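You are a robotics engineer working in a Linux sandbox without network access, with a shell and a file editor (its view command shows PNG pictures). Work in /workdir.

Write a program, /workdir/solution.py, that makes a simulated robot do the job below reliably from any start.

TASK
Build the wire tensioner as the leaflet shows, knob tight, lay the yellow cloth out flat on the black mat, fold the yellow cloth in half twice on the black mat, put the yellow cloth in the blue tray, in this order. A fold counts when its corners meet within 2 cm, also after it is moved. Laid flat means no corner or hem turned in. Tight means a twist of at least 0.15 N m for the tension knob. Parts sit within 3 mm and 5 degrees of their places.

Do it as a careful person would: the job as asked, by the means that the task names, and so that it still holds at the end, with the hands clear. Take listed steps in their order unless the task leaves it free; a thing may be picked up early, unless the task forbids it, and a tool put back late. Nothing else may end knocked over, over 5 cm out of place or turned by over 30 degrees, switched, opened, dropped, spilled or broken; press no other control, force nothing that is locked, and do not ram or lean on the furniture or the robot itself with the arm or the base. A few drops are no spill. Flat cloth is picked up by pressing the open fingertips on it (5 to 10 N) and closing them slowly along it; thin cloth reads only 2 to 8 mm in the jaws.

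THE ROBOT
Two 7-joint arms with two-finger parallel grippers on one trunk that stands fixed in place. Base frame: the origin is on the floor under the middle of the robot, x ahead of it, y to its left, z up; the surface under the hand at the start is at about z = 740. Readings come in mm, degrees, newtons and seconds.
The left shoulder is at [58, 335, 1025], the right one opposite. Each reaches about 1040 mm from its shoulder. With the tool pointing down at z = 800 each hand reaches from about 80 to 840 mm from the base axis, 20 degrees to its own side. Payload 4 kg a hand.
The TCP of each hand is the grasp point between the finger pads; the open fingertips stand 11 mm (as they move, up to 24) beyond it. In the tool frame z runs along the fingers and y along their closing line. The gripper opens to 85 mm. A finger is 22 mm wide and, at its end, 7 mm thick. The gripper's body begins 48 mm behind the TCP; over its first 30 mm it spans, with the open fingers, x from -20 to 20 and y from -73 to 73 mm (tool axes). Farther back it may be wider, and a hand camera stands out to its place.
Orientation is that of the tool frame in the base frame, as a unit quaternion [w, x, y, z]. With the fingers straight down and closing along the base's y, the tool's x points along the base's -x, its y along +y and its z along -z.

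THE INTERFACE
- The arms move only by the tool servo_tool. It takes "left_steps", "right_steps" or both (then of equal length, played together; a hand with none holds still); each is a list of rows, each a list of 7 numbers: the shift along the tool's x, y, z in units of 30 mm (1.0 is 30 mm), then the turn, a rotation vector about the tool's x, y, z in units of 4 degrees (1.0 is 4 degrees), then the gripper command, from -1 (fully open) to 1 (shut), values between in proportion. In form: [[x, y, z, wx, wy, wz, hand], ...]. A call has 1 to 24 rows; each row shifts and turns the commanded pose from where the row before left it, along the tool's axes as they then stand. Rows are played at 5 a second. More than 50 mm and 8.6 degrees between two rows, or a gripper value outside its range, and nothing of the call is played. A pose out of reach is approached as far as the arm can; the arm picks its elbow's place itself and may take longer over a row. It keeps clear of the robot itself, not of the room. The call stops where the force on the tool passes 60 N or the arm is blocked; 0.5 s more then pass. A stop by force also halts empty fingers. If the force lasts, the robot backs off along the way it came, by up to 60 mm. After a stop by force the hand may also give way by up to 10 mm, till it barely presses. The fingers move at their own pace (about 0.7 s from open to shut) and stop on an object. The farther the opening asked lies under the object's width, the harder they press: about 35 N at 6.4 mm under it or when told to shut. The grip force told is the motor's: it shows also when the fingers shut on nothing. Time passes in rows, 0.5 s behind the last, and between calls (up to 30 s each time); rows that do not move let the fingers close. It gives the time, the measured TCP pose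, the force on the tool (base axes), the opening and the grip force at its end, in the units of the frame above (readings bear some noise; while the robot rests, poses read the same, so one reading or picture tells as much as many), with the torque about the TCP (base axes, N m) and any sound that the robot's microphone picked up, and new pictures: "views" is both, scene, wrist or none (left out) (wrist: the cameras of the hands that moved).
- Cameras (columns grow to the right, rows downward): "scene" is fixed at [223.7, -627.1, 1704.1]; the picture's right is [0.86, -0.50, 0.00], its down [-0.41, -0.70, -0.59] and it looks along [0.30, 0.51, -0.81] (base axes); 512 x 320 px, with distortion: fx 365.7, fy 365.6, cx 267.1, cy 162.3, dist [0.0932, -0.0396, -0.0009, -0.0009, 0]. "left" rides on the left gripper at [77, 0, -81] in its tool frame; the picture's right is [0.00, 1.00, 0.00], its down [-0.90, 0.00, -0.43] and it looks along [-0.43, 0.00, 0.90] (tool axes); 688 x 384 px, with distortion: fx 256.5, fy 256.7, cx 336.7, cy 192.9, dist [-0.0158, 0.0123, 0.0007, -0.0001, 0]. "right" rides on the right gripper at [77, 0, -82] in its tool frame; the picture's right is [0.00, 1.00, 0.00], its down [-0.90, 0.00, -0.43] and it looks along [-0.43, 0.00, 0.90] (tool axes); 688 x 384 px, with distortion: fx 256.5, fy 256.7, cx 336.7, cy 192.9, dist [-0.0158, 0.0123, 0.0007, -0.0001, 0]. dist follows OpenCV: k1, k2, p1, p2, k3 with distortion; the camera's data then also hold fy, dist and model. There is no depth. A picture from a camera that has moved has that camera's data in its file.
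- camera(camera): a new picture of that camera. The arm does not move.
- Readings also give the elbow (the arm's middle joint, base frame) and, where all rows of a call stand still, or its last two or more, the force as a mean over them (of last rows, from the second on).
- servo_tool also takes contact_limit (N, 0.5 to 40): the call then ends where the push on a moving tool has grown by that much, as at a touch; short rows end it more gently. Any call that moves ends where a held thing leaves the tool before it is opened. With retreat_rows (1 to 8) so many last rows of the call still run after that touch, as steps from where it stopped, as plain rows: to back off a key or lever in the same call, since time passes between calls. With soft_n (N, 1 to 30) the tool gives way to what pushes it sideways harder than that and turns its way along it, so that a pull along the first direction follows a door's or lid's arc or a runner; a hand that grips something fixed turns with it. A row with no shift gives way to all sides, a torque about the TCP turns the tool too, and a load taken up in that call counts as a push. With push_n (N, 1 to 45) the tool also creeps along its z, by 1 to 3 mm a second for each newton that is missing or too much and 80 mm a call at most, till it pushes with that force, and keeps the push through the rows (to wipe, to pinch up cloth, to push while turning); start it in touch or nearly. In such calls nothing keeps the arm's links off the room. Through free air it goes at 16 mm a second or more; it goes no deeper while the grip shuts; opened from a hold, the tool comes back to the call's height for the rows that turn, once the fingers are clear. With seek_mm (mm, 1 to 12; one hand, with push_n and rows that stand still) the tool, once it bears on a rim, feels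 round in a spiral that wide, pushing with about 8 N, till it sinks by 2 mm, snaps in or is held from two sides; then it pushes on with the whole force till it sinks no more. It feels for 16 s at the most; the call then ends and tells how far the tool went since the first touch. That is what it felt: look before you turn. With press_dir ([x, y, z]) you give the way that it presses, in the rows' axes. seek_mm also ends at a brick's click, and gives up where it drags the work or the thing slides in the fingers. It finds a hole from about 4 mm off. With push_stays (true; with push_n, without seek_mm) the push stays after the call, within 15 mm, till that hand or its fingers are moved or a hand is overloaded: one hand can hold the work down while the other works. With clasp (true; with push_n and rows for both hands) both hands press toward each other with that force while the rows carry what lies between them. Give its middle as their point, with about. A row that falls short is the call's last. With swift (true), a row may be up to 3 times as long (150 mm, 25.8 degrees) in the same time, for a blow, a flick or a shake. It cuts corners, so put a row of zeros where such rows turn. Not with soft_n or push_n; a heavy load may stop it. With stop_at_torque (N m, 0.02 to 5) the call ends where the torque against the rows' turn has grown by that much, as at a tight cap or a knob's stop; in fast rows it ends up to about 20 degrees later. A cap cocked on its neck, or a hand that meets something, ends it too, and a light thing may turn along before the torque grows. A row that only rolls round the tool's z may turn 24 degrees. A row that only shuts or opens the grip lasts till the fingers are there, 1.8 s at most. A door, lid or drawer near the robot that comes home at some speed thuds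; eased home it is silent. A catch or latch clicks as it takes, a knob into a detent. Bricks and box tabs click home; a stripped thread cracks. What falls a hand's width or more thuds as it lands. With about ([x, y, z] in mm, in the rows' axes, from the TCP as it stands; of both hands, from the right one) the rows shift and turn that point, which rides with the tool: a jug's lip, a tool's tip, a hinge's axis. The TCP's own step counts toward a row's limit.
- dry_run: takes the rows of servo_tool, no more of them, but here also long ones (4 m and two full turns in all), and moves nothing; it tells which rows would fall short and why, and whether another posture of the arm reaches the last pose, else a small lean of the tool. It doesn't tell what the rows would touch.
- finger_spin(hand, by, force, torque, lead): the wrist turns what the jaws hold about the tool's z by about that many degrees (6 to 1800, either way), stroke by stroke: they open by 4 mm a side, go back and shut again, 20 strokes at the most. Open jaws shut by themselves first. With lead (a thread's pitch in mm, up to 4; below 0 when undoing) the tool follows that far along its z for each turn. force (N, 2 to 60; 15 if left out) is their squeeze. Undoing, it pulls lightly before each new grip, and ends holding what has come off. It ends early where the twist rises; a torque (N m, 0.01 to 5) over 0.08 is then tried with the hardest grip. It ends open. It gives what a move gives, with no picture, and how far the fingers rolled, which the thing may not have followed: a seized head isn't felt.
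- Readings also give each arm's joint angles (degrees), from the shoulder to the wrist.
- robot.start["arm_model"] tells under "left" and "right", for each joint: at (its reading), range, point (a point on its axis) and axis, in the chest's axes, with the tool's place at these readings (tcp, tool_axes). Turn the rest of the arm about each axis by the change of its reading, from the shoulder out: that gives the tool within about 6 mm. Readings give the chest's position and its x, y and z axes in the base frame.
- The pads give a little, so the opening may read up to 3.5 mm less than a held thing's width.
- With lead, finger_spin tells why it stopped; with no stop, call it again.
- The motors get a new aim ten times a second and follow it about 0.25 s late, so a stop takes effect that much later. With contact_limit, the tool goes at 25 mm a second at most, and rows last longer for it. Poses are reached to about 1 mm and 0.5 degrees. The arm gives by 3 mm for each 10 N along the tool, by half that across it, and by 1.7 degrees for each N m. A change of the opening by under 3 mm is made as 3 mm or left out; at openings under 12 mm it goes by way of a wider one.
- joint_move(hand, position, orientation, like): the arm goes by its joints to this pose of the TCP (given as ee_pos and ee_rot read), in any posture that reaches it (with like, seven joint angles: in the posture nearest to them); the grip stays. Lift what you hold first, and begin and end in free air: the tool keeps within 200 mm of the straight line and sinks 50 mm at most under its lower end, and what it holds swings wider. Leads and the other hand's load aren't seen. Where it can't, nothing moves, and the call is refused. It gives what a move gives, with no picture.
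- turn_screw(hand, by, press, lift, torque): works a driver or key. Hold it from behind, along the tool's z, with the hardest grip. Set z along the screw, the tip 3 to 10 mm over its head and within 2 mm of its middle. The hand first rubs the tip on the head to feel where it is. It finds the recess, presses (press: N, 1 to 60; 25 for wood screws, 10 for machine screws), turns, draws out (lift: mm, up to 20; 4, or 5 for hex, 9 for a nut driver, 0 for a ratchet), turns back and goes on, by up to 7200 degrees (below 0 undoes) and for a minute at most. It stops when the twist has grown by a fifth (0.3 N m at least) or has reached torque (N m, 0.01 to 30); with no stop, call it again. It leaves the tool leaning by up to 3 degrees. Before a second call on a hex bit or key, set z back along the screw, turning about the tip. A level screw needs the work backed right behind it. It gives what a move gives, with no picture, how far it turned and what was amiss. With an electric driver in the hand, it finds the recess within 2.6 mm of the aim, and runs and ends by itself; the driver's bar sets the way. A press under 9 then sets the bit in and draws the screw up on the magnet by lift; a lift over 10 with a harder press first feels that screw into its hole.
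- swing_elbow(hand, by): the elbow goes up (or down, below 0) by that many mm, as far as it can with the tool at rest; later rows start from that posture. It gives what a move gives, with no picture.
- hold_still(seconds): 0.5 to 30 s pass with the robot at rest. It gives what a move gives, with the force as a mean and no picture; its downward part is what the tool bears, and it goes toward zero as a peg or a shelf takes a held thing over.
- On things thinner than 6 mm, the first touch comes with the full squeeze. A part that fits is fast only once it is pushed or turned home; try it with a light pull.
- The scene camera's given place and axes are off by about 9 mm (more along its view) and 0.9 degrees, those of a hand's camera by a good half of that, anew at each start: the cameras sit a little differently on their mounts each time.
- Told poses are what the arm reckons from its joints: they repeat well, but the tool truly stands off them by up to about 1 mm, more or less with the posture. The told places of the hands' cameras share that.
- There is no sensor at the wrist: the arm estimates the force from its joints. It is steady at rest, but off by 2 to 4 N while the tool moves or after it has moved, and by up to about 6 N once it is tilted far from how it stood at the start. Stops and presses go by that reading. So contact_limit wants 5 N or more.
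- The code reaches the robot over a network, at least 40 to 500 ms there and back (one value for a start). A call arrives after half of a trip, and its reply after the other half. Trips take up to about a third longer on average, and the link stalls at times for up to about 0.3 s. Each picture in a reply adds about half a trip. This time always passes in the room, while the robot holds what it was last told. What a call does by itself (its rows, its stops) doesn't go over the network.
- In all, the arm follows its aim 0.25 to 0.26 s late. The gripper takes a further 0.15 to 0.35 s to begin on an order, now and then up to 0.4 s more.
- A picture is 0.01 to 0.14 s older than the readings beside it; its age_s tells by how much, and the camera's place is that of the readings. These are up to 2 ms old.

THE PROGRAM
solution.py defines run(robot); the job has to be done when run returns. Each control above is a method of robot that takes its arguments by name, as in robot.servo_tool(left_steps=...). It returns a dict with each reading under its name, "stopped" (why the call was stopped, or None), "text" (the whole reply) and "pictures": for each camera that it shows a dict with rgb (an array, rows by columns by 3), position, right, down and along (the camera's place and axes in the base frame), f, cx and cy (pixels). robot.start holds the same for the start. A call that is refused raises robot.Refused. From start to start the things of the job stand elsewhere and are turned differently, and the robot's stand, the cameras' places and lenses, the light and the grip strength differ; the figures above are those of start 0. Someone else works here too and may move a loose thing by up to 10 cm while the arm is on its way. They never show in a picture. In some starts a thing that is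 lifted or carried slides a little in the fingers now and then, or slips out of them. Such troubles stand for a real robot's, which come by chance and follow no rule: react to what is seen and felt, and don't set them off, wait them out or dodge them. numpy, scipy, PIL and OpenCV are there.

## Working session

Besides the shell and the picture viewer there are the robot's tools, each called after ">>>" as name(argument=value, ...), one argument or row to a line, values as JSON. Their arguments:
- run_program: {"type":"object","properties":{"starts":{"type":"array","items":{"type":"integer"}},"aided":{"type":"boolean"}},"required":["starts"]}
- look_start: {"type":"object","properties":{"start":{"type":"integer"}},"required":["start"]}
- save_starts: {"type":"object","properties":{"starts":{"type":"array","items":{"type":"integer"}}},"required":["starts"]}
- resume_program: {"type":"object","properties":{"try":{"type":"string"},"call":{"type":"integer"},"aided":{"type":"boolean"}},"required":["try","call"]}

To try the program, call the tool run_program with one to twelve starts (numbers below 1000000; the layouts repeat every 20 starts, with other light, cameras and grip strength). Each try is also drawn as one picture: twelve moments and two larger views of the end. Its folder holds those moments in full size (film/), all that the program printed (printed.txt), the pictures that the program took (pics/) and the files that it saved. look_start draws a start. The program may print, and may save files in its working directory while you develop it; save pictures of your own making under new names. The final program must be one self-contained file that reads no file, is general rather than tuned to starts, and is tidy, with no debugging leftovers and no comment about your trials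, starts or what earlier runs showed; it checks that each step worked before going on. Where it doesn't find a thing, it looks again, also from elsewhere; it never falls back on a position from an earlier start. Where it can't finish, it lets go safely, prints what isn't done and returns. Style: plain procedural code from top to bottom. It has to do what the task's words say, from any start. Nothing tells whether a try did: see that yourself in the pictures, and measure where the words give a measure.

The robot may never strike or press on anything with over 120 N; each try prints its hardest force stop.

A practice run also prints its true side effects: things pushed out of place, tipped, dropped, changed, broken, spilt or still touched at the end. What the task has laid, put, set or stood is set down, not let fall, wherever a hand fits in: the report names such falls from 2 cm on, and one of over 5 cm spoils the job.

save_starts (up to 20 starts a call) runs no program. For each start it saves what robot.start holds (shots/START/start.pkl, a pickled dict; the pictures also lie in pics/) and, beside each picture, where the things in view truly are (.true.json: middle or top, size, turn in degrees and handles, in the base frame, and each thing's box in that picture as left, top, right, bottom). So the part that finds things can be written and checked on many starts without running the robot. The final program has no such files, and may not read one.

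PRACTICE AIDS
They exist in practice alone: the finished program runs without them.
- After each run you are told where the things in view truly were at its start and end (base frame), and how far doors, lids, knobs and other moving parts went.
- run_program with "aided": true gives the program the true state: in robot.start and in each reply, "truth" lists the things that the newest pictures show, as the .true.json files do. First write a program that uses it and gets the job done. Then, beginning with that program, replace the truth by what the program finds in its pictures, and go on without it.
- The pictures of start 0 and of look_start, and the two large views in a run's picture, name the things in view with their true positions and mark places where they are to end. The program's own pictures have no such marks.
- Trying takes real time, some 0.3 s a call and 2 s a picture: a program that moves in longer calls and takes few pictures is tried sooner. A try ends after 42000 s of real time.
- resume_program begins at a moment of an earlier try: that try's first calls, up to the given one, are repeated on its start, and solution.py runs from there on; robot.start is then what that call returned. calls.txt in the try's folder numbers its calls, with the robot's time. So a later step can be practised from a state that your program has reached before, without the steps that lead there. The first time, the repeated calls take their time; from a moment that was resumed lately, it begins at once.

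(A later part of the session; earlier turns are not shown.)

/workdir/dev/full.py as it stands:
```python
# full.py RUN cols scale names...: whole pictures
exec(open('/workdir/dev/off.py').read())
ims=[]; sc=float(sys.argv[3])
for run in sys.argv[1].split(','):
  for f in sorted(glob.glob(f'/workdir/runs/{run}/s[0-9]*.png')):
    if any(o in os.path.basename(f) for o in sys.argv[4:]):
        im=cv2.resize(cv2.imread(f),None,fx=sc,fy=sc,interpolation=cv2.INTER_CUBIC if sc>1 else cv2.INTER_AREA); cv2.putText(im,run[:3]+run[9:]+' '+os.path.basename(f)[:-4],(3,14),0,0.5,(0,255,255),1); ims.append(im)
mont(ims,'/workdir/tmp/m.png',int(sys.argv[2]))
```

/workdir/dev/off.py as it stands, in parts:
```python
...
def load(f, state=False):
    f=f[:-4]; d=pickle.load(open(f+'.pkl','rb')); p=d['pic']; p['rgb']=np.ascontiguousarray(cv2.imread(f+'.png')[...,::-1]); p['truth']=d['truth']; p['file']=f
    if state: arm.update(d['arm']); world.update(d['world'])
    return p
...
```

```bash
cd /workdir/dev; python3 full.py 122_start143 2 1.0 s056 s066 s067 s070 s075 s082; grep -n "s06[6-9]\|s07[0-9]" /workdir/runs/122_start143/log.txt | cut -c1-250 | head -30; cat p1_core.py
```

```text
"""Build the wire tensioner, lay the cloth out flat, fold it twice and put it in the tray.

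Lengths are in mm, angles in degrees and forces in newtons, all in the base frame.
A pose is [x, y, z, yaw, lean about x, lean about y]; all angles zero is fingers straight down.
"""
from itertools import product

import cv2
import numpy as np
from scipy import ndimage
from scipy.optimize import least_squares
from scipy.spatial.transform import Rotation

HANDS = ("left", "right")
SIDE = {"left": 1, "right": -1}
DOWN = np.diag([-1.0, 1.0, -1.0])
CAMERA_OFFSET = 77.0
SHOULDER = {hand: np.array([58.0, 335.0 * SIDE[hand], 1025.0]) for hand in HANDS}
WRIST_BEHIND_TCP, WRIST_NEAREST, WRIST_REACH = 310.0, 268.0, 728.0

bot = None
arm = {hand: {"pose": np.zeros(6), "grip": -1.0, "mount": np.zeros(6)} for hand in HANDS}
world = {"table": 740.0, "mat_z": 742.0, "wood": np.array([130.0, 90.0, 55.0]), "parts": [], "foot": None,
         "rims": np.zeros((0, 2)), "last held": [], "rounds": 0}


class Trouble(Exception):
    """A step that could not be done."""


# ---------------------------------------------------------------- geometry

def unit(v):
    v = np.asarray(v, float)
    return v / max(np.linalg.norm(v), 1e-9)


def heading(angle):
    return np.array([np.cos(np.radians(angle)), np.sin(np.radians(angle))])


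def bearing(v):
    return float(np.degrees(np.arctan2(v[1], v[0])))


def wrap(angle, period=360.0):
    return (angle + period / 2) % period - period / 2


def distance(a, b):
    return float(np.linalg.norm(np.asarray(a, float)[:2] - np.asarray(b, float)[:2]))


def pose_at(xy, z, yaw, lean=(0.0, 0.0)):
    return np.array([xy[0], xy[1], z, yaw, lean[0], lean[1]], float)


def lean_toward(direction, angle):
    """The lean that swings the fingertips toward a level direction."""
    d = unit(direction[:2])
    return angle * np.array([d[1], -d[0]])


def axes_of(pose):
    lean = Rotation.from_rotvec([pose[4], pose[5], 0.0], degrees=True)
    return (lean * Rotation.from_euler("z", pose[3], degrees=True)).as_matrix() @ DOWN


def pose_from(position, axes, near_yaw):
    lean = lean_toward(axes[:, 2], np.degrees(np.arccos(np.clip(-axes[2, 2], -1, 1))))
    upright = Rotation.from_rotvec([*-lean, 0.0], degrees=True).as_matrix() @ axes
    return pose_at(position, position[2], near_yaw + wrap(bearing(-upright[:, 0]) - near_yaw), lean)


def tip_reach(gap):
    """How far the fingertips stand beyond the TCP at this opening."""
    return float(np.interp(gap, [0, 17, 25, 34, 42, 55, 68, 85], [24.3, 24.5, 24.2, 23.3, 22.5, 20.1, 17, 11]))


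def grip_for(gap):
    return float(np.clip(1 - gap / 42.5, -1, 1))


def middle_yaw(hand, xy):
    """The yaw in the middle of the wrist's range at this place."""
    return bearing(xy[:2] - SHOULDER[hand][:2]) + 165 * SIDE[hand]


def wrist_yaws(hand, xy, yaw, period=180.0):
    """The yaws, a period apart, that the wrist reaches at this place; the nearest to its present one first."""
    middle = middle_yaw(hand, xy)
    options = np.arange(middle - 150 + (yaw - middle + 150) % period, middle + 150, period)
    return sorted(options, key=lambda option: abs(option - arm[hand]["pose"][3]))


def reaches(hand, pose, nearest=WRIST_NEAREST):
    """Whether the wrist is neither too far from the shoulder nor so near that the arm is cramped."""
    wrist = pose[:3] - WRIST_BEHIND_TCP * axes_of(pose)[:, 2] - SHOULDER[hand]
    return np.linalg.norm(wrist[:2]) > nearest and np.linalg.norm(wrist) < WRIST_REACH


def tip_pose(hand, xy, height, yaw, level=False, lean=(0.0, 0.0)):
    """The pose that holds the shut fingertips this high over the mat, pointing down or leaning as little as the reach asks.

    If level, the tool leans only about its closing line, so that both fingertips stay equally high."""
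    near = distance(xy, SHOULDER[hand]) < WRIST_NEAREST
    toward = (xy[:2] - SHOULDER[hand][:2]) * (-1 if near else 1)
    if level:
        toward = heading(yaw) * np.copysign(1, heading(yaw) @ toward)
    for angle in range(0, 26 if level else 56, 2):
        pose = pose_at(xy, world["mat_z"] + height + 0.18 * angle + 0.14 * np.hypot(*lean), yaw, lean_toward(toward, angle) + lean)
        pose[:3] -= tip_reach(0) * axes_of(pose)[:, 2]
        if reaches(hand, pose, WRIST_NEAREST * near):
            break
    return pose


# ---------------------------------------------------------------- motion

def note(reply):
    """Keep the readings of a reply."""
    for hand in HANDS:
        if hand + "_ee_pos" in reply:
            state, position = arm[hand], reply[hand + "_ee_pos"]
            state["joints"] = np.array(reply[hand + "_joint angles"], float)
            wound = middle_yaw(hand, position) - SIDE[hand] * state["joints"][6]
            w, x, y, z = reply[hand + "_ee_rot"]
            state["pose"] = pose_from(position, Rotation.from_quat([x, y, z, w]).as_matrix(), wound)
            state["elbow"] = np.array(reply[hand + "_elbow"], float)
            state["gap"] = reply[hand + "_finger_gap"]
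            state["squeeze"] = reply[hand + "_gripper_force"]
            state["force"] = np.array(reply.get(hand + "_mean force", reply[hand + "_force"]), float)
            state["torque"] = np.array(reply[hand + "_ft_torque"], float)
    return reply


def row_between(a, b, grip):
    axes = axes_of(a)
    turn = Rotation.from_matrix(axes.T @ axes_of(b)).as_rotvec(degrees=True)
    return [float(v) for v in (*(axes.T @ (b[:3] - a[:3]) / 30), *(turn / 4), grip)]


def plan(paths, step):
    """Cut the hands' paths (equally many poses each) into equally many short steps."""
    tracks = {hand: [arm[hand]["pose"]] for hand in paths}
    for goals in zip(*paths.values()):
        moves = [np.asarray(goal, float) - tracks[hand][-1] for hand, goal in zip(paths, goals)]
        count = max(max(np.linalg.norm(m[:3]) / step, (abs(m[3]) + np.hypot(m[4], m[5])) / 8.3) for m in moves)
        count = max(1, int(np.ceil(count)))
        for hand, m in zip(paths, moves):
            start = tracks[hand][-1]
            tracks[hand] += [start + m * (k + 1) / count for k in range(count)]
    return tracks


def follow(paths, step=40.0, **options):
    """Move the hands along their paths together. Returns why the motion stopped, or None."""
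    tracks = plan(paths, step)
    count = len(next(iter(tracks.values()))) - 1
    for first in range(0, count, 24):
        last = min(first + 24, count)
        steps = {}
        for hand, track in tracks.items():
            steps[hand + "_steps"] = [row_between(track[k], track[k + 1], arm[hand]["grip"]) for k in range(first, last)]
        reply = note(bot.servo_tool(**steps, **options))
        if reply["stopped"]:
            return reply["stopped"]
        if last < count and any(miss(hand, track[last]) > 25 for hand, track in tracks.items()):
            return "fell short"
    return None


def miss(hand, pose):
    """How far the hand is from a pose, a degree counted as a millimetre."""
    return float(np.linalg.norm(arm[hand]["pose"] - pose))


def move(paths, step=40.0, within=4.0):
    """Move the hands through free air and make sure that they arrive. Returns whether they did."""
    ends = {hand: path[-1:] for hand, path in paths.items()}
    stopped = follow(paths, step)
    for _ in range(3):
        if stopped or all(miss(hand, ends[hand][0]) <= within for hand in paths):
            break
        stopped = follow(ends, step)
    return all(miss(hand, ends[hand][0]) <= max(within, 2.0) for hand in paths)


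def go(hand, *path, **options):
    return move({hand: path}, **options)


def lower(hand, pose, step, limit):
    """Move toward a pose till the hand bears on something, going on after stops that were no touch. Returns whether it does."""
    for _ in range(4):
        before = arm[hand]["pose"].copy()
        if not follow({hand: [pose]}, step, contact_limit=limit):
            return False
        if miss(hand, before) < 2.5 or miss(hand, pose) < 5:
            break
    return True


def at_height(hand, z):
    pose = arm[hand]["pose"].copy()
    pose[2] = z
    return pose


def travel(hand, pose, height, **options):
    """Rise to at least this height, cross over and come down to the pose."""
    path = [at_height(hand, height)] if arm[hand]["pose"][2] < height - 3 else []
    if pose[2] < height:
        path.append(pose_at(pose, height, pose[3], pose[4:]))
    return go(hand, *path, pose, **options)


def cross_over(poses, height, **options):
    """The same for several hands at once."""
    paths = {}
    for hand, pose in poses.items():
        paths[hand] = [at_height(hand, max(height, arm[hand]["pose"][2])), pose_at(pose, max(height, pose[2]), pose[3], pose[4:]), pose]
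    return move(paths, **options)


def set_jaws(gaps, rows=1, **options):
    """Bring the jaws to these openings, evenly over so many rows."""
    steps = {}
    for hand, gap in gaps.items():
        grips = np.linspace(arm[hand]["grip"], grip_for(gap), rows + 1)[1:]
        steps[hand + "_steps"] = [[0.0] * 6 + [float(g)] for g in grips]
        arm[hand]["grip"] = grip_for(gap)
    return note(bot.servo_tool(**steps, **options))


def hold(hand, rows, **options):
    """Rows that stand still, for the options that press or feel."""
    return note(bot.servo_tool(**{hand + "_steps": [[0.0] * 6 + [arm[hand]["grip"]]] * rows}, **options))


def roll(hand, angle, step, **options):
    """Turn the hand about its own axis, clockwise as seen from behind it. Returns why it stopped, or None."""
    count = int(np.ceil(abs(angle) / step))
    rows = [[0.0] * 5 + [float(angle / count / 4), arm[hand]["grip"]]] * count
    return note(bot.servo_tool(**{hand + "_steps": rows}, **options))["stopped"]


def park_pose(hand):
    return pose_at([380, 430 * SIDE[hand]], 1060, 90 * SIDE[hand])


def reset_posture(hand):
    """Bring the arm by its joints to its parking pose, elbow up and wrist well inside its range.

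    Where it finds no way, the hand first goes in line with the forearm, from where the wrist can bend to either side."""
    pose = park_pose(hand)
    x, y, z, w = Rotation.from_matrix(axes_of(pose)).as_quat()
    for _ in range(3):
        try:
            note(bot.joint_move(hand=hand, position=[float(v) for v in pose[:3]], orientation=[w, x, y, z],
                                like=[-35, 12, -25, 98, 5, 72, 85]))
            return
        except bot.Refused:
            here = arm[hand]["pose"]
            wrist = here[:3] - WRIST_BEHIND_TCP * axes_of(here)[:, 2]
            forearm = unit(wrist - arm[hand]["elbow"])
            straight = pose_at(wrist, wrist[2], here[3], lean_toward(forearm, min(np.degrees(np.arccos(-forearm[2])), 85)))
            straight[:3] += WRIST_BEHIND_TCP * axes_of(straight)[:, 2]
            go(hand, straight, step=48, within=15)
            log("straight", arm[hand]["joints"], arm[hand]["pose"])


def contorted(hand):
    """Whether the wrist, the elbow or the shoulder has swung over to its other side."""
    joints = arm[hand]["joints"]
    return joints[5] < 20 or abs(joints[4]) > 80 or abs(joints[2]) > 100 or abs(joints[0]) > 100


def park(hand, afresh=False):
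    if not travel(hand, park_pose(hand), 960, step=48, within=15) or contorted(hand) or afresh:
        log("posture", hand, arm[hand]["joints"], arm[hand]["pose"])
        reset_posture(hand)


def feel_surface(hand, xy):
    """The height of the bare surface here, by a touch with the shut fingers."""
    yaw = arm[hand]["pose"][3]
    arm[hand]["grip"] = 1.0
    travel(hand, pose_at(xy, world["table"] + 45, yaw), 900)
    if not follow({hand: [pose_at(xy, world["table"] + 5, yaw)]}, 2.5, contact_limit=7):
        raise Trouble("no surface under the hand")
    return arm[hand]["pose"][2] - tip_reach(0)


# ---------------------------------------------------------------- cameras

def shoot(hand):
    """A picture from a hand's camera, with the pose and opening that the hand had."""
    picture = dict(bot.camera(camera=hand)["pictures"][hand], hand=hand, gap=arm[hand]["gap"])
    offset, turn = arm[hand]["camera"]
    axes = np.column_stack([picture["right"], picture["down"], picture["along"]]) @ turn.T
    picture["pose"] = pose_from(picture["position"] - axes @ offset, axes, arm[hand]["pose"][3])
    return picture


def note_cameras(reply):
    """Keep where each camera is meant to sit in its tool's frame."""
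    for hand in HANDS:
        picture, pose = reply["pictures"][hand], arm[hand]["pose"]
        seen_axes = np.column_stack([picture["right"], picture["down"], picture["along"]])
        arm[hand]["camera"] = (axes_of(pose).T @ (picture["position"] - pose[:3]), axes_of(pose).T @ seen_axes)


def camera_frame(picture, mount=None):
    """The camera's place and its axes (as columns), corrected for how it sits on its mount."""
    mount = arm[picture["hand"]]["mount"] if mount is None else mount
    axes = np.column_stack([picture["right"], picture["down"], picture["along"]])
    return picture["position"] + axes @ mount[:3], axes @ Rotation.from_rotvec(mount[3:], degrees=True).as_matrix()


def project(picture, points, mount=None):
    place, axes = camera_frame(picture, mount)
    seen = (np.asarray(points, float) - place) @ axes
    depth = np.maximum(seen[..., 2], 1.0)
    x, y = np.clip(seen[..., 0] / depth, -2, 2), np.clip(seen[..., 1] / depth, -2, 2)
    k1, k2, p1, p2, k3 = picture["dist"]
    r2 = x * x + y * y
    scale = 1 + r2 * (k1 + r2 * (k2 + r2 * k3))
    u = x * scale + 2 * p1 * x * y + p2 * (r2 + 2 * x * x)
    v = y * scale + p1 * (r2 + 2 * y * y) + 2 * p2 * x * y
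    return np.stack([picture["f"] * u + picture["cx"], picture["fy"] * v + picture["cy"]], -1)


def rays(picture, pixels, mount=None):
    """The camera's place and the directions in which it sees these pixels."""
    place, axes = camera_frame(picture, mount)
    lens = np.array([[picture["f"], 0, picture["cx"]], [0, picture["fy"], picture["cy"]], [0, 0, 1]])
    flat = cv2.undistortPoints(np.asarray(pixels, float).reshape(-1, 1, 2), lens, np.asarray(picture["dist"], float))
    return place, np.column_stack([flat.reshape(-1, 2), np.ones(len(flat))]) @ axes.T


def on_level(picture, pixels, z, mount=None):
    place, directions = rays(picture, pixels, mount)
    return place + directions * ((z - place[2]) / directions[:, 2])[:, None]


def with_z(points, z):
    points = np.asarray(points, float)
    return np.concatenate([points[..., :2], np.full(points.shape[:-1] + (1,), float(z))], -1)


def sample(image, pixels):
    pixels = np.asarray(pixels, np.float32)
    grid = pixels.reshape(-1, pixels.shape[-2], 2)
    values = cv2.remap(image, grid[..., 0], grid[..., 1], cv2.INTER_LINEAR)
    return values.reshape(pixels.shape[:-1] + image.shape[2:])


def clear_of_fingers(picture):
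    """1 where the hand's own fingers do not hide the picture."""
    height, width = picture["rgb"].shape[:2]
    mask = np.ones((height, width), np.float32)
    half = picture["gap"] / 2
    for side in (-1, 1):
        outline = [(half * 1.85 - 24, 196 + half * 0.6), (half * 2.15 + 42, 196 + half * 0.6),
                   (half * 3.3 + 70, 255 + half * 1.1), (half * 3.0 + 240, 345 + half * 0.4),
                   (half * 3.0 + 240, height), (half * 1.85 - 24, height)]
        cv2.fillPoly(mask, [np.int32([(picture["cx"] + side * u, v) for u, v in outline])], 0)
    mask[-32:, 200:-200] = 0
    mask[[0, -1]] = 0
    mask[:, [0, -1]] = 0
    return mask


def top_view(picture, centre, half, z, scale=1.0):
    """The level z seen from straight above: rows run along x, columns along y, scale mm apart.

    Returns the colours, where they are valid, and the place of the first pixel."""
    offsets = np.arange(-half, half + scale / 2, scale)
    grid = np.stack(np.meshgrid(centre[0] + offsets, centre[1] + offsets, indexing="ij"), -1)
    pixels = project(picture, with_z(grid, z))
    return sample(picture["rgb"].astype(np.float32), pixels), sample(clear_of_fingers(picture), pixels) > 0.99, grid[0, 0]


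def viewing_pose(xy, height, yaw, back=0.0):
    """The pose that holds the camera this high straight over a place, the tool tipped back by so much."""
    pose = pose_at(xy, height, yaw, lean_toward(heading(yaw), -back))
    pose[:3] -= axes_of(pose) @ [CAMERA_OFFSET, 0, -81]
    return pose
```

View /workdir/tmp/m.png

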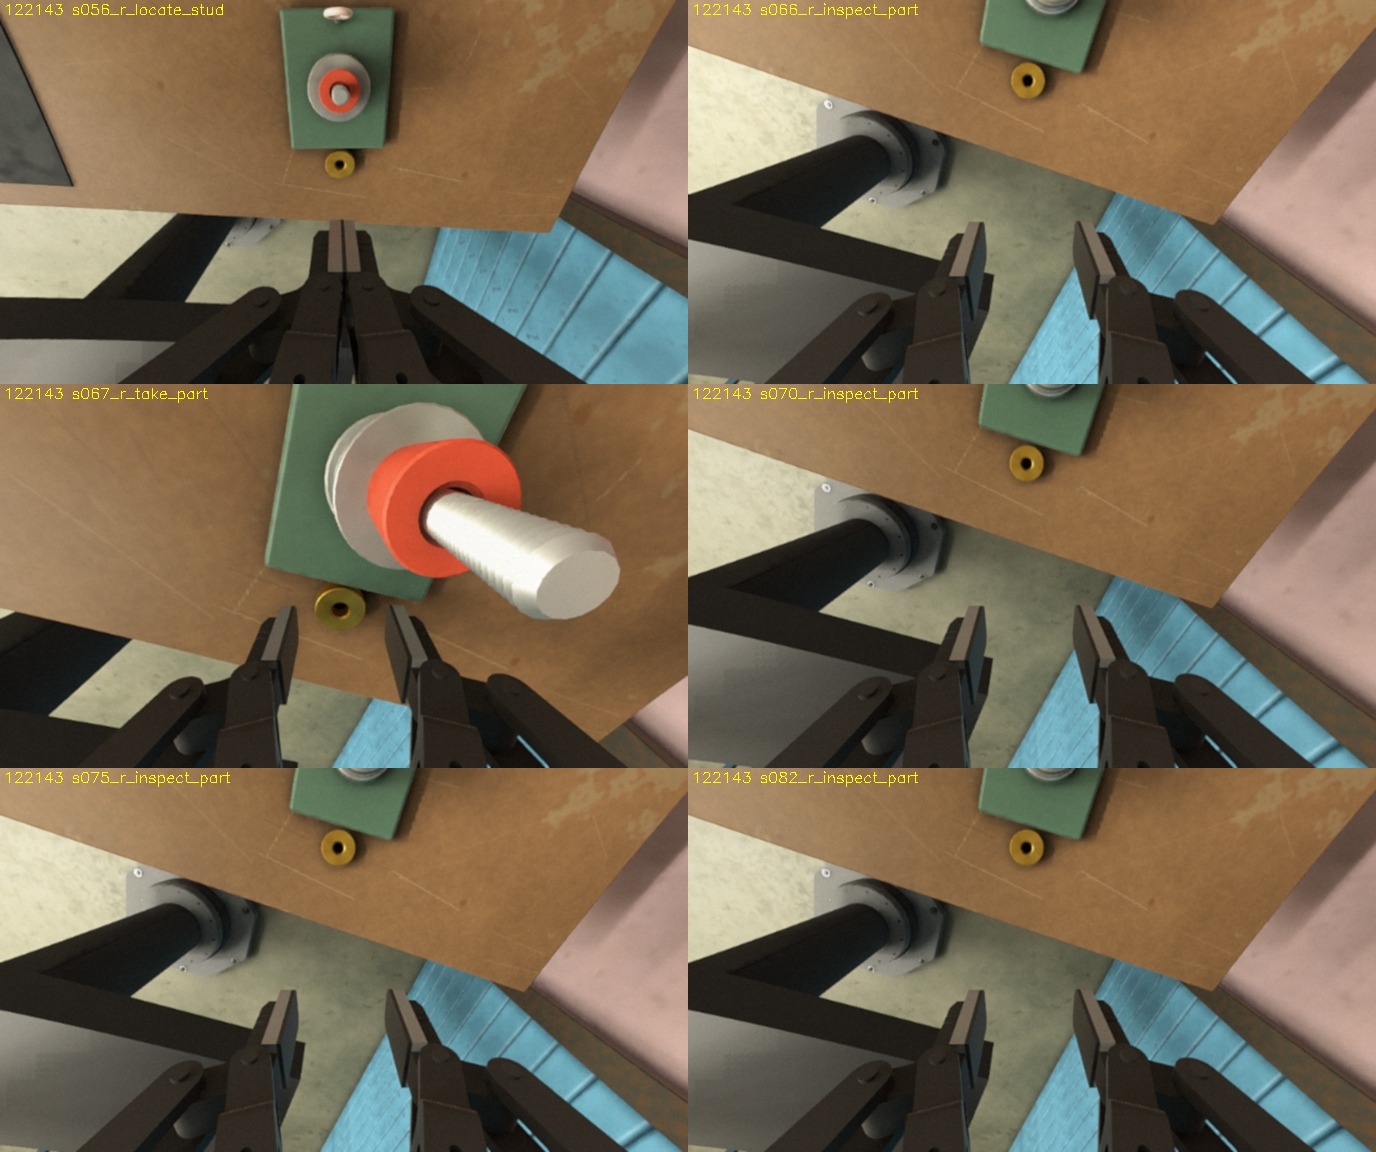

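```bash
cd /workdir/dev; cat p3_parts.py; python3 -c "
import pickle,glob
f=sorted(glob.glob('/workdir/shots/*/start.pkl'))[0]
d=pickle.load(open(f,'rb'))
m=d['arm_model']['right']
print([j['range'] for j in (m['joints'] if isinstance(m,dict) and 'joints' in m else m)])
"
```

```text
# ---------------------------------------------------------------- seeing the tensioner's parts

PARTS = {
    "pressure disc": {"radius": 19.0, "height": 8.0, "hole": 4.5, "jaws": 0.0, "gives": 6.0},
    "felt pad": {"radius": 17.0, "height": 10.0, "hole": 4.2, "jaws": 22.0, "gives": 11.0},
    "buffer sleeve": {"radius": 11.0, "height": 22.0, "hole": 4.3, "jaws": 15.5, "gives": 5.5},
    "thrust collar": {"radius": 13.0, "height": 9.0, "hole": 4.5, "jaws": 0.0, "gives": 6.0},
    "tension knob": {"radius": 16.5, "height": 16.0, "hole": 3.8, "jaws": 0.0, "gives": 6.0},
}
LEAFLET_ORDER = ["pressure disc", "felt pad", "felt pad", "pressure disc", "buffer sleeve", "thrust collar"]
KNOB = "tension knob"
HOLE_RADIUS = 4.7
PLATE_SIDES = np.array([100.0, 80.0])
PLATE_HEIGHT, HUB_HEIGHT, STUD_HEIGHT = 12.0, 22.0, 103.0
HUB_RADIUS, STUD_RADIUS = 22.0, 3.7
PALM_ROOM = 46.0
THREAD_START, THREAD_PITCH = 6.6, 1.25


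def edge_field(rgb, valid, sigma):
    """Each pixel's edge as a complex number: twice the edge's bearing, and a length near 1 for any clear edge."""
    tones = blur(np.log(rgb + 12), sigma)
    down, across = np.gradient(tones, axis=(0, 1))
    field = ((down + 1j * across) ** 2).sum(-1)
    return field / (np.abs(field) + 0.002) * ndimage.binary_erosion(valid, iterations=2)


def ring_response(field, radius):
    """How fully a circle of this radius, round each pixel, runs along edges."""
    span = np.arange(-int(radius) - 3, int(radius) + 4)
    offset = span[:, None] + 1j * span[None, :]
    weight = np.exp(-0.5 * ((np.abs(offset) - radius) / 0.8) ** 2)
    kernel = weight / weight.sum() * np.exp(2j * np.angle(offset))
    return sum(cv2.filter2D(np.float32(part(field)), -1, np.float32(part(kernel))) for part in (np.real, np.imag))


def kind_by_colour(colour, wood):
    """The parts that can have this colour, judged against the wooden top in the same light."""
    red, green, blue = np.log((colour + 4) / (wood + 4))
    warmth, yellowness = red - green, green - blue
    if warmth > 0.3:
        return ["buffer sleeve"]
    if yellowness > 0.0 and green > -0.3:
        return ["thrust collar"]
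    if green > 0.2:
        return ["felt pad", "thrust collar", "pressure disc"] if yellowness > -0.26 else ["pressure disc", "felt pad"]
    if warmth > -0.1:
        return []
    return ["tension knob", "pressure disc"] if green > -0.3 else ["tension knob"]


def wood_colour(rgb, valid):
    warm = valid & (np.log((rgb[..., 0] + 4) / (rgb[..., 2] + 4)) > 0.4)
    if warm.sum() > 1500:
        world["wood"] = np.median(rgb[warm], axis=0)
    return world["wood"]


def is_paper(rgb):
    return rgb[..., 2] > 1.9 * world["wood"][2]


def printed(picture, xy, radius):
    """Whether what is seen at this place is a drawing on the leaflet: it has paper round it."""
    ring = project(picture, with_z(xy[:2] + radius * heading(np.arange(0, 360, 5)).T, world["table"]))
    valid = sample(clear_of_fingers(picture), ring) > 0.99
    return (is_paper(sample(picture["rgb"], ring)) & valid).sum() > 0.45 * valid.sum()


def fit_circle(picture, centre, radius, play, radius_play, normal=(0.0, 0.0, 1.0)):
    """The circle near a given one that runs best along edges in the picture: its centre, its radius and how well (0 to 1)."""
    first = unit(np.cross([0.0, 1.0, 0.0], normal))
    plane = np.array([first, np.cross(normal, first)])
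    spokes = heading(np.arange(0, 360, 5)).T
    span = min(1.5 * play + radius_play + 1, radius - 0.5)
    radii = radius + np.arange(-span, 1.5 * play + radius_play + 1, 0.1)
    pixels = project(picture, centre + (spokes @ plane)[:, None] * radii[None, :, None])
    tones = sample(np.log(picture["rgb"].astype(np.float32) + 12), pixels)
    edges = np.linalg.norm(ndimage.gaussian_filter1d(tones, 3, axis=1, order=1, mode="nearest"), axis=-1)
    edges /= edges.max(1, keepdims=True) + 0.002
    best, coarse = np.array([0.0, 0.0, radius]), 0.5
    for reach, stride in (([play, play, radius_play], coarse), ([coarse, coarse, min(coarse, radius_play)], 0.1)):
        grid = np.meshgrid(*[b + np.arange(-r, r + stride / 2, stride) for b, r in zip(best, reach)])
        tries = np.stack(grid, -1).reshape(-1, 3)
        along = tries[:, :2] @ spokes.T
        hits = along + np.sqrt(np.maximum(tries[:, 2:] ** 2 - (tries[:, :2] ** 2).sum(1)[:, None] + along ** 2, 0))
        index = np.clip(np.round((hits - radii[0]) / 0.1).astype(int), 0, len(radii) - 1)
        scores = edges[np.arange(len(spokes)), index].mean(1)
        best = tries[scores.argmax()]
    return centre + best[:2] @ plane, best[2], float(scores.max())


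def surface_under(xy):
    return world["mat_z"] if within_rectangle(xy, world["mat"]) > 0 else world["table"]


def on_plate(xy):
    return world["foot"] is not None and within_rectangle(xy, world["foot"]) > 0


def parts_in(picture, centre, half):
    """The parts that lie flat near a place in this picture, the clearest first."""
    found = []
    for kind, shape in PARTS.items():
        rgb, valid, origin = top_view(picture, centre, half, world["table"] + shape["height"])
        field = edge_field(rgb, valid, 0.8)
        rim, hole = ring_response(field, shape["radius"]), ring_response(field, HOLE_RADIUS)
        score = 0.6 * rim + 0.4 * hole
        wood = wood_colour(rgb, valid)
        for spot in np.argwhere((score > 0.62) & (hole > 0.5) & (score == ndimage.maximum_filter(score, 15))):
            face = spot + (shape["radius"] + HOLE_RADIUS) / 2 * heading(np.arange(0, 360, 15)).T
            kinds = kind_by_colour(np.median(sample(rgb, face[:, ::-1]), axis=0), wood)
            if kind in kinds and not printed(picture, origin + spot, 42):
                top = with_z(origin + spot, surface_under(origin + spot) + shape["height"])
                raised = on_level(picture, project(picture, top), top[2] + PLATE_HEIGHT)[0]
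                top = raised if on_plate(raised) else top
                top, radius, _ = fit_circle(picture, top, shape["radius"], 2.0, 2.5)
                doubt = 0.15 * abs(radius - shape["radius"]) + 0.04 * kinds.index(kind)
                found.append({"kind": kind, "top": top, "radius": radius, "score": float(score[tuple(spot)]) - doubt})
    return distinct([part for part in found if part["score"] > 0.45])


def distinct(parts):
    kept = []
    for part in sorted(parts, key=lambda part: -part["score"]):
        if all(distance(part["top"], other["top"]) > 20 for other in kept):
            kept.append(part)
    return kept


def green_in(picture, centre, half):
    """Where a top view at the height of the foot's plate is green, and the place of its first pixel."""
    rgb, valid, origin = top_view(picture, centre, half, world["table"] + PLATE_HEIGHT)
    red, green, blue = np.moveaxis(np.log((blur(rgb, 1.0) + 4) / (wood_colour(rgb, valid) + 4)), -1, 0)
    return opened(valid & (green - red > 0.27) & (2 * green - red - blue > 0.12), 2), origin


def foot_in(picture, centre, half):
    """The green plate of the tensioner's foot in this picture, or None.

    Its yaw is that of its long side. What is missing of it is taken to lie beyond the picture's near edge."""
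    green, origin = green_in(picture, centre, half)
    labels, count = ndimage.label(green)
    for label in range(1, count + 1):
        region = labels == label
        if not 3300 < region.sum() < 9500:
            continue
        plate = rectangle_of(region, origin, 1.0)
        if plate["sides"][1] > plate["sides"][0]:
            plate.update(sides=plate["sides"][::-1], yaw=plate["yaw"] + 90)
        missing = PLATE_SIDES - plate["sides"]
        if -12 < missing.min() and missing.max() < 16 and not printed(picture, plate["middle"], 75):
            axes = np.array([heading(plate["yaw"]), heading(plate["yaw"] + 90)])
            back = np.maximum(missing - 2, 0) / 2 * (axes @ heading(picture["pose"][3]))
            return dict(plate, middle=plate["middle"] - back @ axes, sides=PLATE_SIDES)
    return NoneTraceback (most recent call last):
  File "<string>", line 6, in <module>
    print([j['range'] for j in (m['joints'] if isinstance(m,dict) and 'joints' in m else m)])
           ~^^^^^^^^^
TypeError: string indices must be integers, not 'str'
```

```bash
cd /workdir/dev; python3 -c "
import pickle,glob
f=sorted(glob.glob('/workdir/shots/*/start.pkl'))[0]
d=pickle.load(open(f,'rb'))
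m=d['arm_model']['right']
print(str(m)[:1500])
"; cat go.sh mk.sh st.py; cat c48.py; cat cl.py | head -120
```

```text
{'at': [3.99, 19.14, -34.12, 77.44, 10.6, 86.62, 142.75], 'range': [[-175.0, 175.0], [-126.0, 126.0], [-175.0, 175.0], [2.0, 145.0], [-175.0, 175.0], [-117.0, 117.0], [-175.0, 175.0]], 'point': [[60.0, -330.0, -128.4], [60.4, -335.4, 0.0], [129.6, -336.9, 198.8], [194.7, -327.1, 398.7], [356.5, -196.1, 387.5], [440.6, -131.9, 381.2], [440.4, -131.8, 213.7]], 'axis': [[0.0, 0.0, 1.0], [-0.0696, 0.9976, 0.0], [-0.327, -0.0228, -0.9447], [-0.5863, 0.789, 0.1839], [-0.7945, -0.6043, 0.0595], [-0.6054, 0.796, 0.0002], [0.0005, 0.0001, 1.0]], 'slides': [False, False, False, False, False, False, False], 'tcp': [440.3, -131.9, 71.7], 'tool_axes': [[-1.0, -0.0001, 0.0005], [-0.0001, 1.0, -0.0001], [-0.0005, -0.0001, -1.0]]}
#!/bin/bash
# go.sh cN.py 'python line'
cd /workdir/dev; echo "$2" > v.py; ./mk.sh cl.py state.py $1 v.py
#!/bin/bash
cd /workdir/dev; cat p[0-9]*.py dbg.py "$@" > ../solution.py; python3 -m py_compile ../solution.py; date
# st.py RUN sNNN [RUN sNNN ...]: states for resume_program, chosen by the robot's time
import sys,glob,pickle,base64
S={}
for run,s in zip(sys.argv[1::2],sys.argv[2::2]):
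    f=glob.glob(f'/workdir/runs/{run}/{s}*.pkl')[0]; d=pickle.load(open(f,'rb'))
    S[d['time']]=(d['arm'],d['world'])
    L=[l.split() for l in open(f'/workdir/runs/{run}/calls.txt') if l[0].isdigit()]
    print(run,d['time'],[l[:3] for l in L if abs(float(l[1])-d['time'])<0.7])
open('/workdir/dev/state.py','w').write('''
def restore(robot):
    import base64
    begin(robot); S = pickle.loads(base64.b64decode(%r))
    t = rest()["time_s"]; a, w = S[min(S, key=lambda k: 0.2 * abs(k - t) + miss("left", S[k][0]["left"]["pose"]))]
    for h in HANDS: arm[h].update(a[h])
    world.update(w); rest()
'''%base64.b64encode(pickle.dumps(S)))
CAP = 2300
_look, _lies = look_at_mat, lies_in_tray
def look_at_mat():
    if DBG["time"] > CAP: raise Trouble("time cap")
    return _look()
def lies_in_tray():
    good = _lies(); log("GOOD" if good else "BAD")
    return good and DBG["time"] > CAP - 450
def variant(robot):
    return int(abs(robot.start["left_ee_pos"][0] * 10 + robot.start["right_ee_pos"][1] * 10))
def tlog(tag):
    c = tcloth()
    if c: log(tag, c[0].round().astype(int).tolist(), c[1], c[2], [round(arm[h]["gap"], 1) for h in HANDS])
def apart():
    c = tcloth()[0]; d = lambda i, j: round(float(np.linalg.norm(c[i] - c[j])))
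    return {"03": d(0, 3), "12": d(1, 2), "01": d(0, 1), "max": max(d(i, j) for i in range(4) for j in range(i))}
def tsee(tag, cam="right"):
    truth_of(bot.camera(camera=cam)); tlog(tag)
def flatness():
    c, share, top = tcloth(); s = np.linalg.norm(np.roll(c, -1, 0) - c, axis=1)
    return "open %.2f top %.0f short" % (share, top - 742), (np.array([300, 340, 300, 340]) - s).round().astype(int).tolist()
def both(tag):
    for hand in HANDS: shoot(hand, tag)
def tshear():
    c = tcloth()[0][:, :2]; q = c - c.mean(0); c = c[[int(np.argmax(q @ k)) for k in ((-1, -1), (1, -1), (1, 1), (-1, 1))]]
    return shear_of(np.roll(c, int(distance(c[0], c[1]) > distance(c[1], c[2])), 0))
def closeups(corner, out, tag, views=((15, 150, 10), (85, 140, 20))):
    arm["left"]["grip"] = -1.0
    for n, (off, h, back) in enumerate(views):
        yaw = wrist_yaws("left", corner, out + 180, 360.0)
        if not yaw: continue
        pose = viewing_pose(corner + off * heading(out), world["table"] + h, yaw[0], back)
        if not reaches("left", pose) or room_for_hand(pose[:2], pose[3], 85, [], [(world["leaflet"], -35)]) < 8: log("no closeup", n); continue
        travel("left", pose, over_stud(), step=48, within=15); shoot("left", tag + "_d%d" % n)
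def peek(tag, outline):
    if outline is None: return log(tag, None)
    if tag == "FOLD1" and tcloth(): name_layers(outline)
    DBG["holder"] = "left"
    tlayers(tag, None)
def tbottom(bottom, hems):
    return (hems @ (bottom - tcloth()[0][DBG["order"][0]])[:2]).round()
def tlayers(tag, cam):
    if cam: shoot(cam, tag)
    if not tcloth(): return
    c = tcloth()[0]
    if "order" not in DBG: return tlog(tag)
    c = c[DBG["order"]]; far = heading(DBG["far"]); R = np.array([[*far, 0], [far[1], -far[0], 0], [0, 0, 1]]); f = lambda v: (v @ R.T).round().astype(int).tolist()
    h = DBG.get("holder", "left"); tip = arm[h]["pose"][:3] + 24.3 * axes_of(arm[h]["pose"])[:, 2]
    log(tag, c[0].round().astype(int).tolist(), f(c[1:] - c[0]), "tip", f(c[2:] - tip), "max", apart()["max"], "open", tcloth()[1], "top", tcloth()[2], "gap", [round(arm[h]["gap"], 1) for h in HANDS])
def name_layers(outline):
    c = tcloth()[0]; o = np.argsort(c[:, 1]); a, b = sorted(o[:2], key=lambda i: c[i, 2])
    near = lambda i: min(o[2:], key=lambda j: (abs(i - j) == 2))
    DBG["order"] = [a, b, near(b), near(a)]; k = corners_of(outline); DBG["far"] = bearing(k[1] - k[0]); DBG["holder"] = "left"
def tear(tag, k, end, outward, missing):
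    if not tcloth(): return log(tag, k, round(missing, 1))
    t = tcloth()[0]; j = int(np.argmin([distance(end, q) for q in t]))
    if j % 2 or missing > 5: log(tag, k, "own", j, "missing %.1f in %.0f z %.0f" % (missing, (end - t[j, :2]) @ outward, t[j, 2] - 743))
def rest(seconds=0.5):
    return note(bot.hold_still(seconds=seconds))
def snap(hand, tag):
    shoot(hand, tag); c = tcloth()
    if c:
        t = c[0][DBG["own"]]; tip = arm[hand]["pose"][:3] + 24.3 * axes_of(arm[hand]["pose"])[:, 2]; o = DBG["out"]
        f = lambda p: [round(float((p[:2] - DBG["hinge"]) @ o)), round(float((p[:2] - DBG["hinge"]) @ [-o[1], o[0]])), round(float(p[2] - 742))]
        log(tag, "corner", f(t), "hand", f(tip), "gap", arm[hand]["gap"], "opp", f(c[0][DBG["own"] - 2])[:2], c[1])
def name_ear(hinge, outward):
    t = tcloth()[0]; DBG.update(own=int(np.argmin([distance(hinge, q) for q in t])), hinge=hinge, out=outward)
```

```bash
cd /workdir/dev; python3 - <<'E'
from PIL import Image
import glob
fs=sorted(glob.glob('/workdir/runs/122_start143/film/*'))
print(fs)
im=Image.open(fs[-1]); print(im.size)
E
python3 full.py 122_start143 2 1.0 s015 s016 s017 s018
```

```text
['/workdir/runs/122_start143/film/00_0s.png', '/workdir/runs/122_start143/film/01_23s.png', '/workdir/runs/122_start143/film/02_39s.png', '/workdir/runs/122_start143/film/03_64s.png', '/workdir/runs/122_start143/film/04_89s.png', '/workdir/runs/122_start143/film/05_117s.png', '/workdir/runs/122_start143/film/06_141s.png', '/workdir/runs/122_start143/film/07_180s.png', '/workdir/runs/122_start143/film/08_224s.png', '/workdir/runs/122_start143/film/09_279s.png', '/workdir/runs/122_start143/film/10_327s.png', '/workdir/runs/122_start143/film/11_385s.png']
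(640, 400)
```

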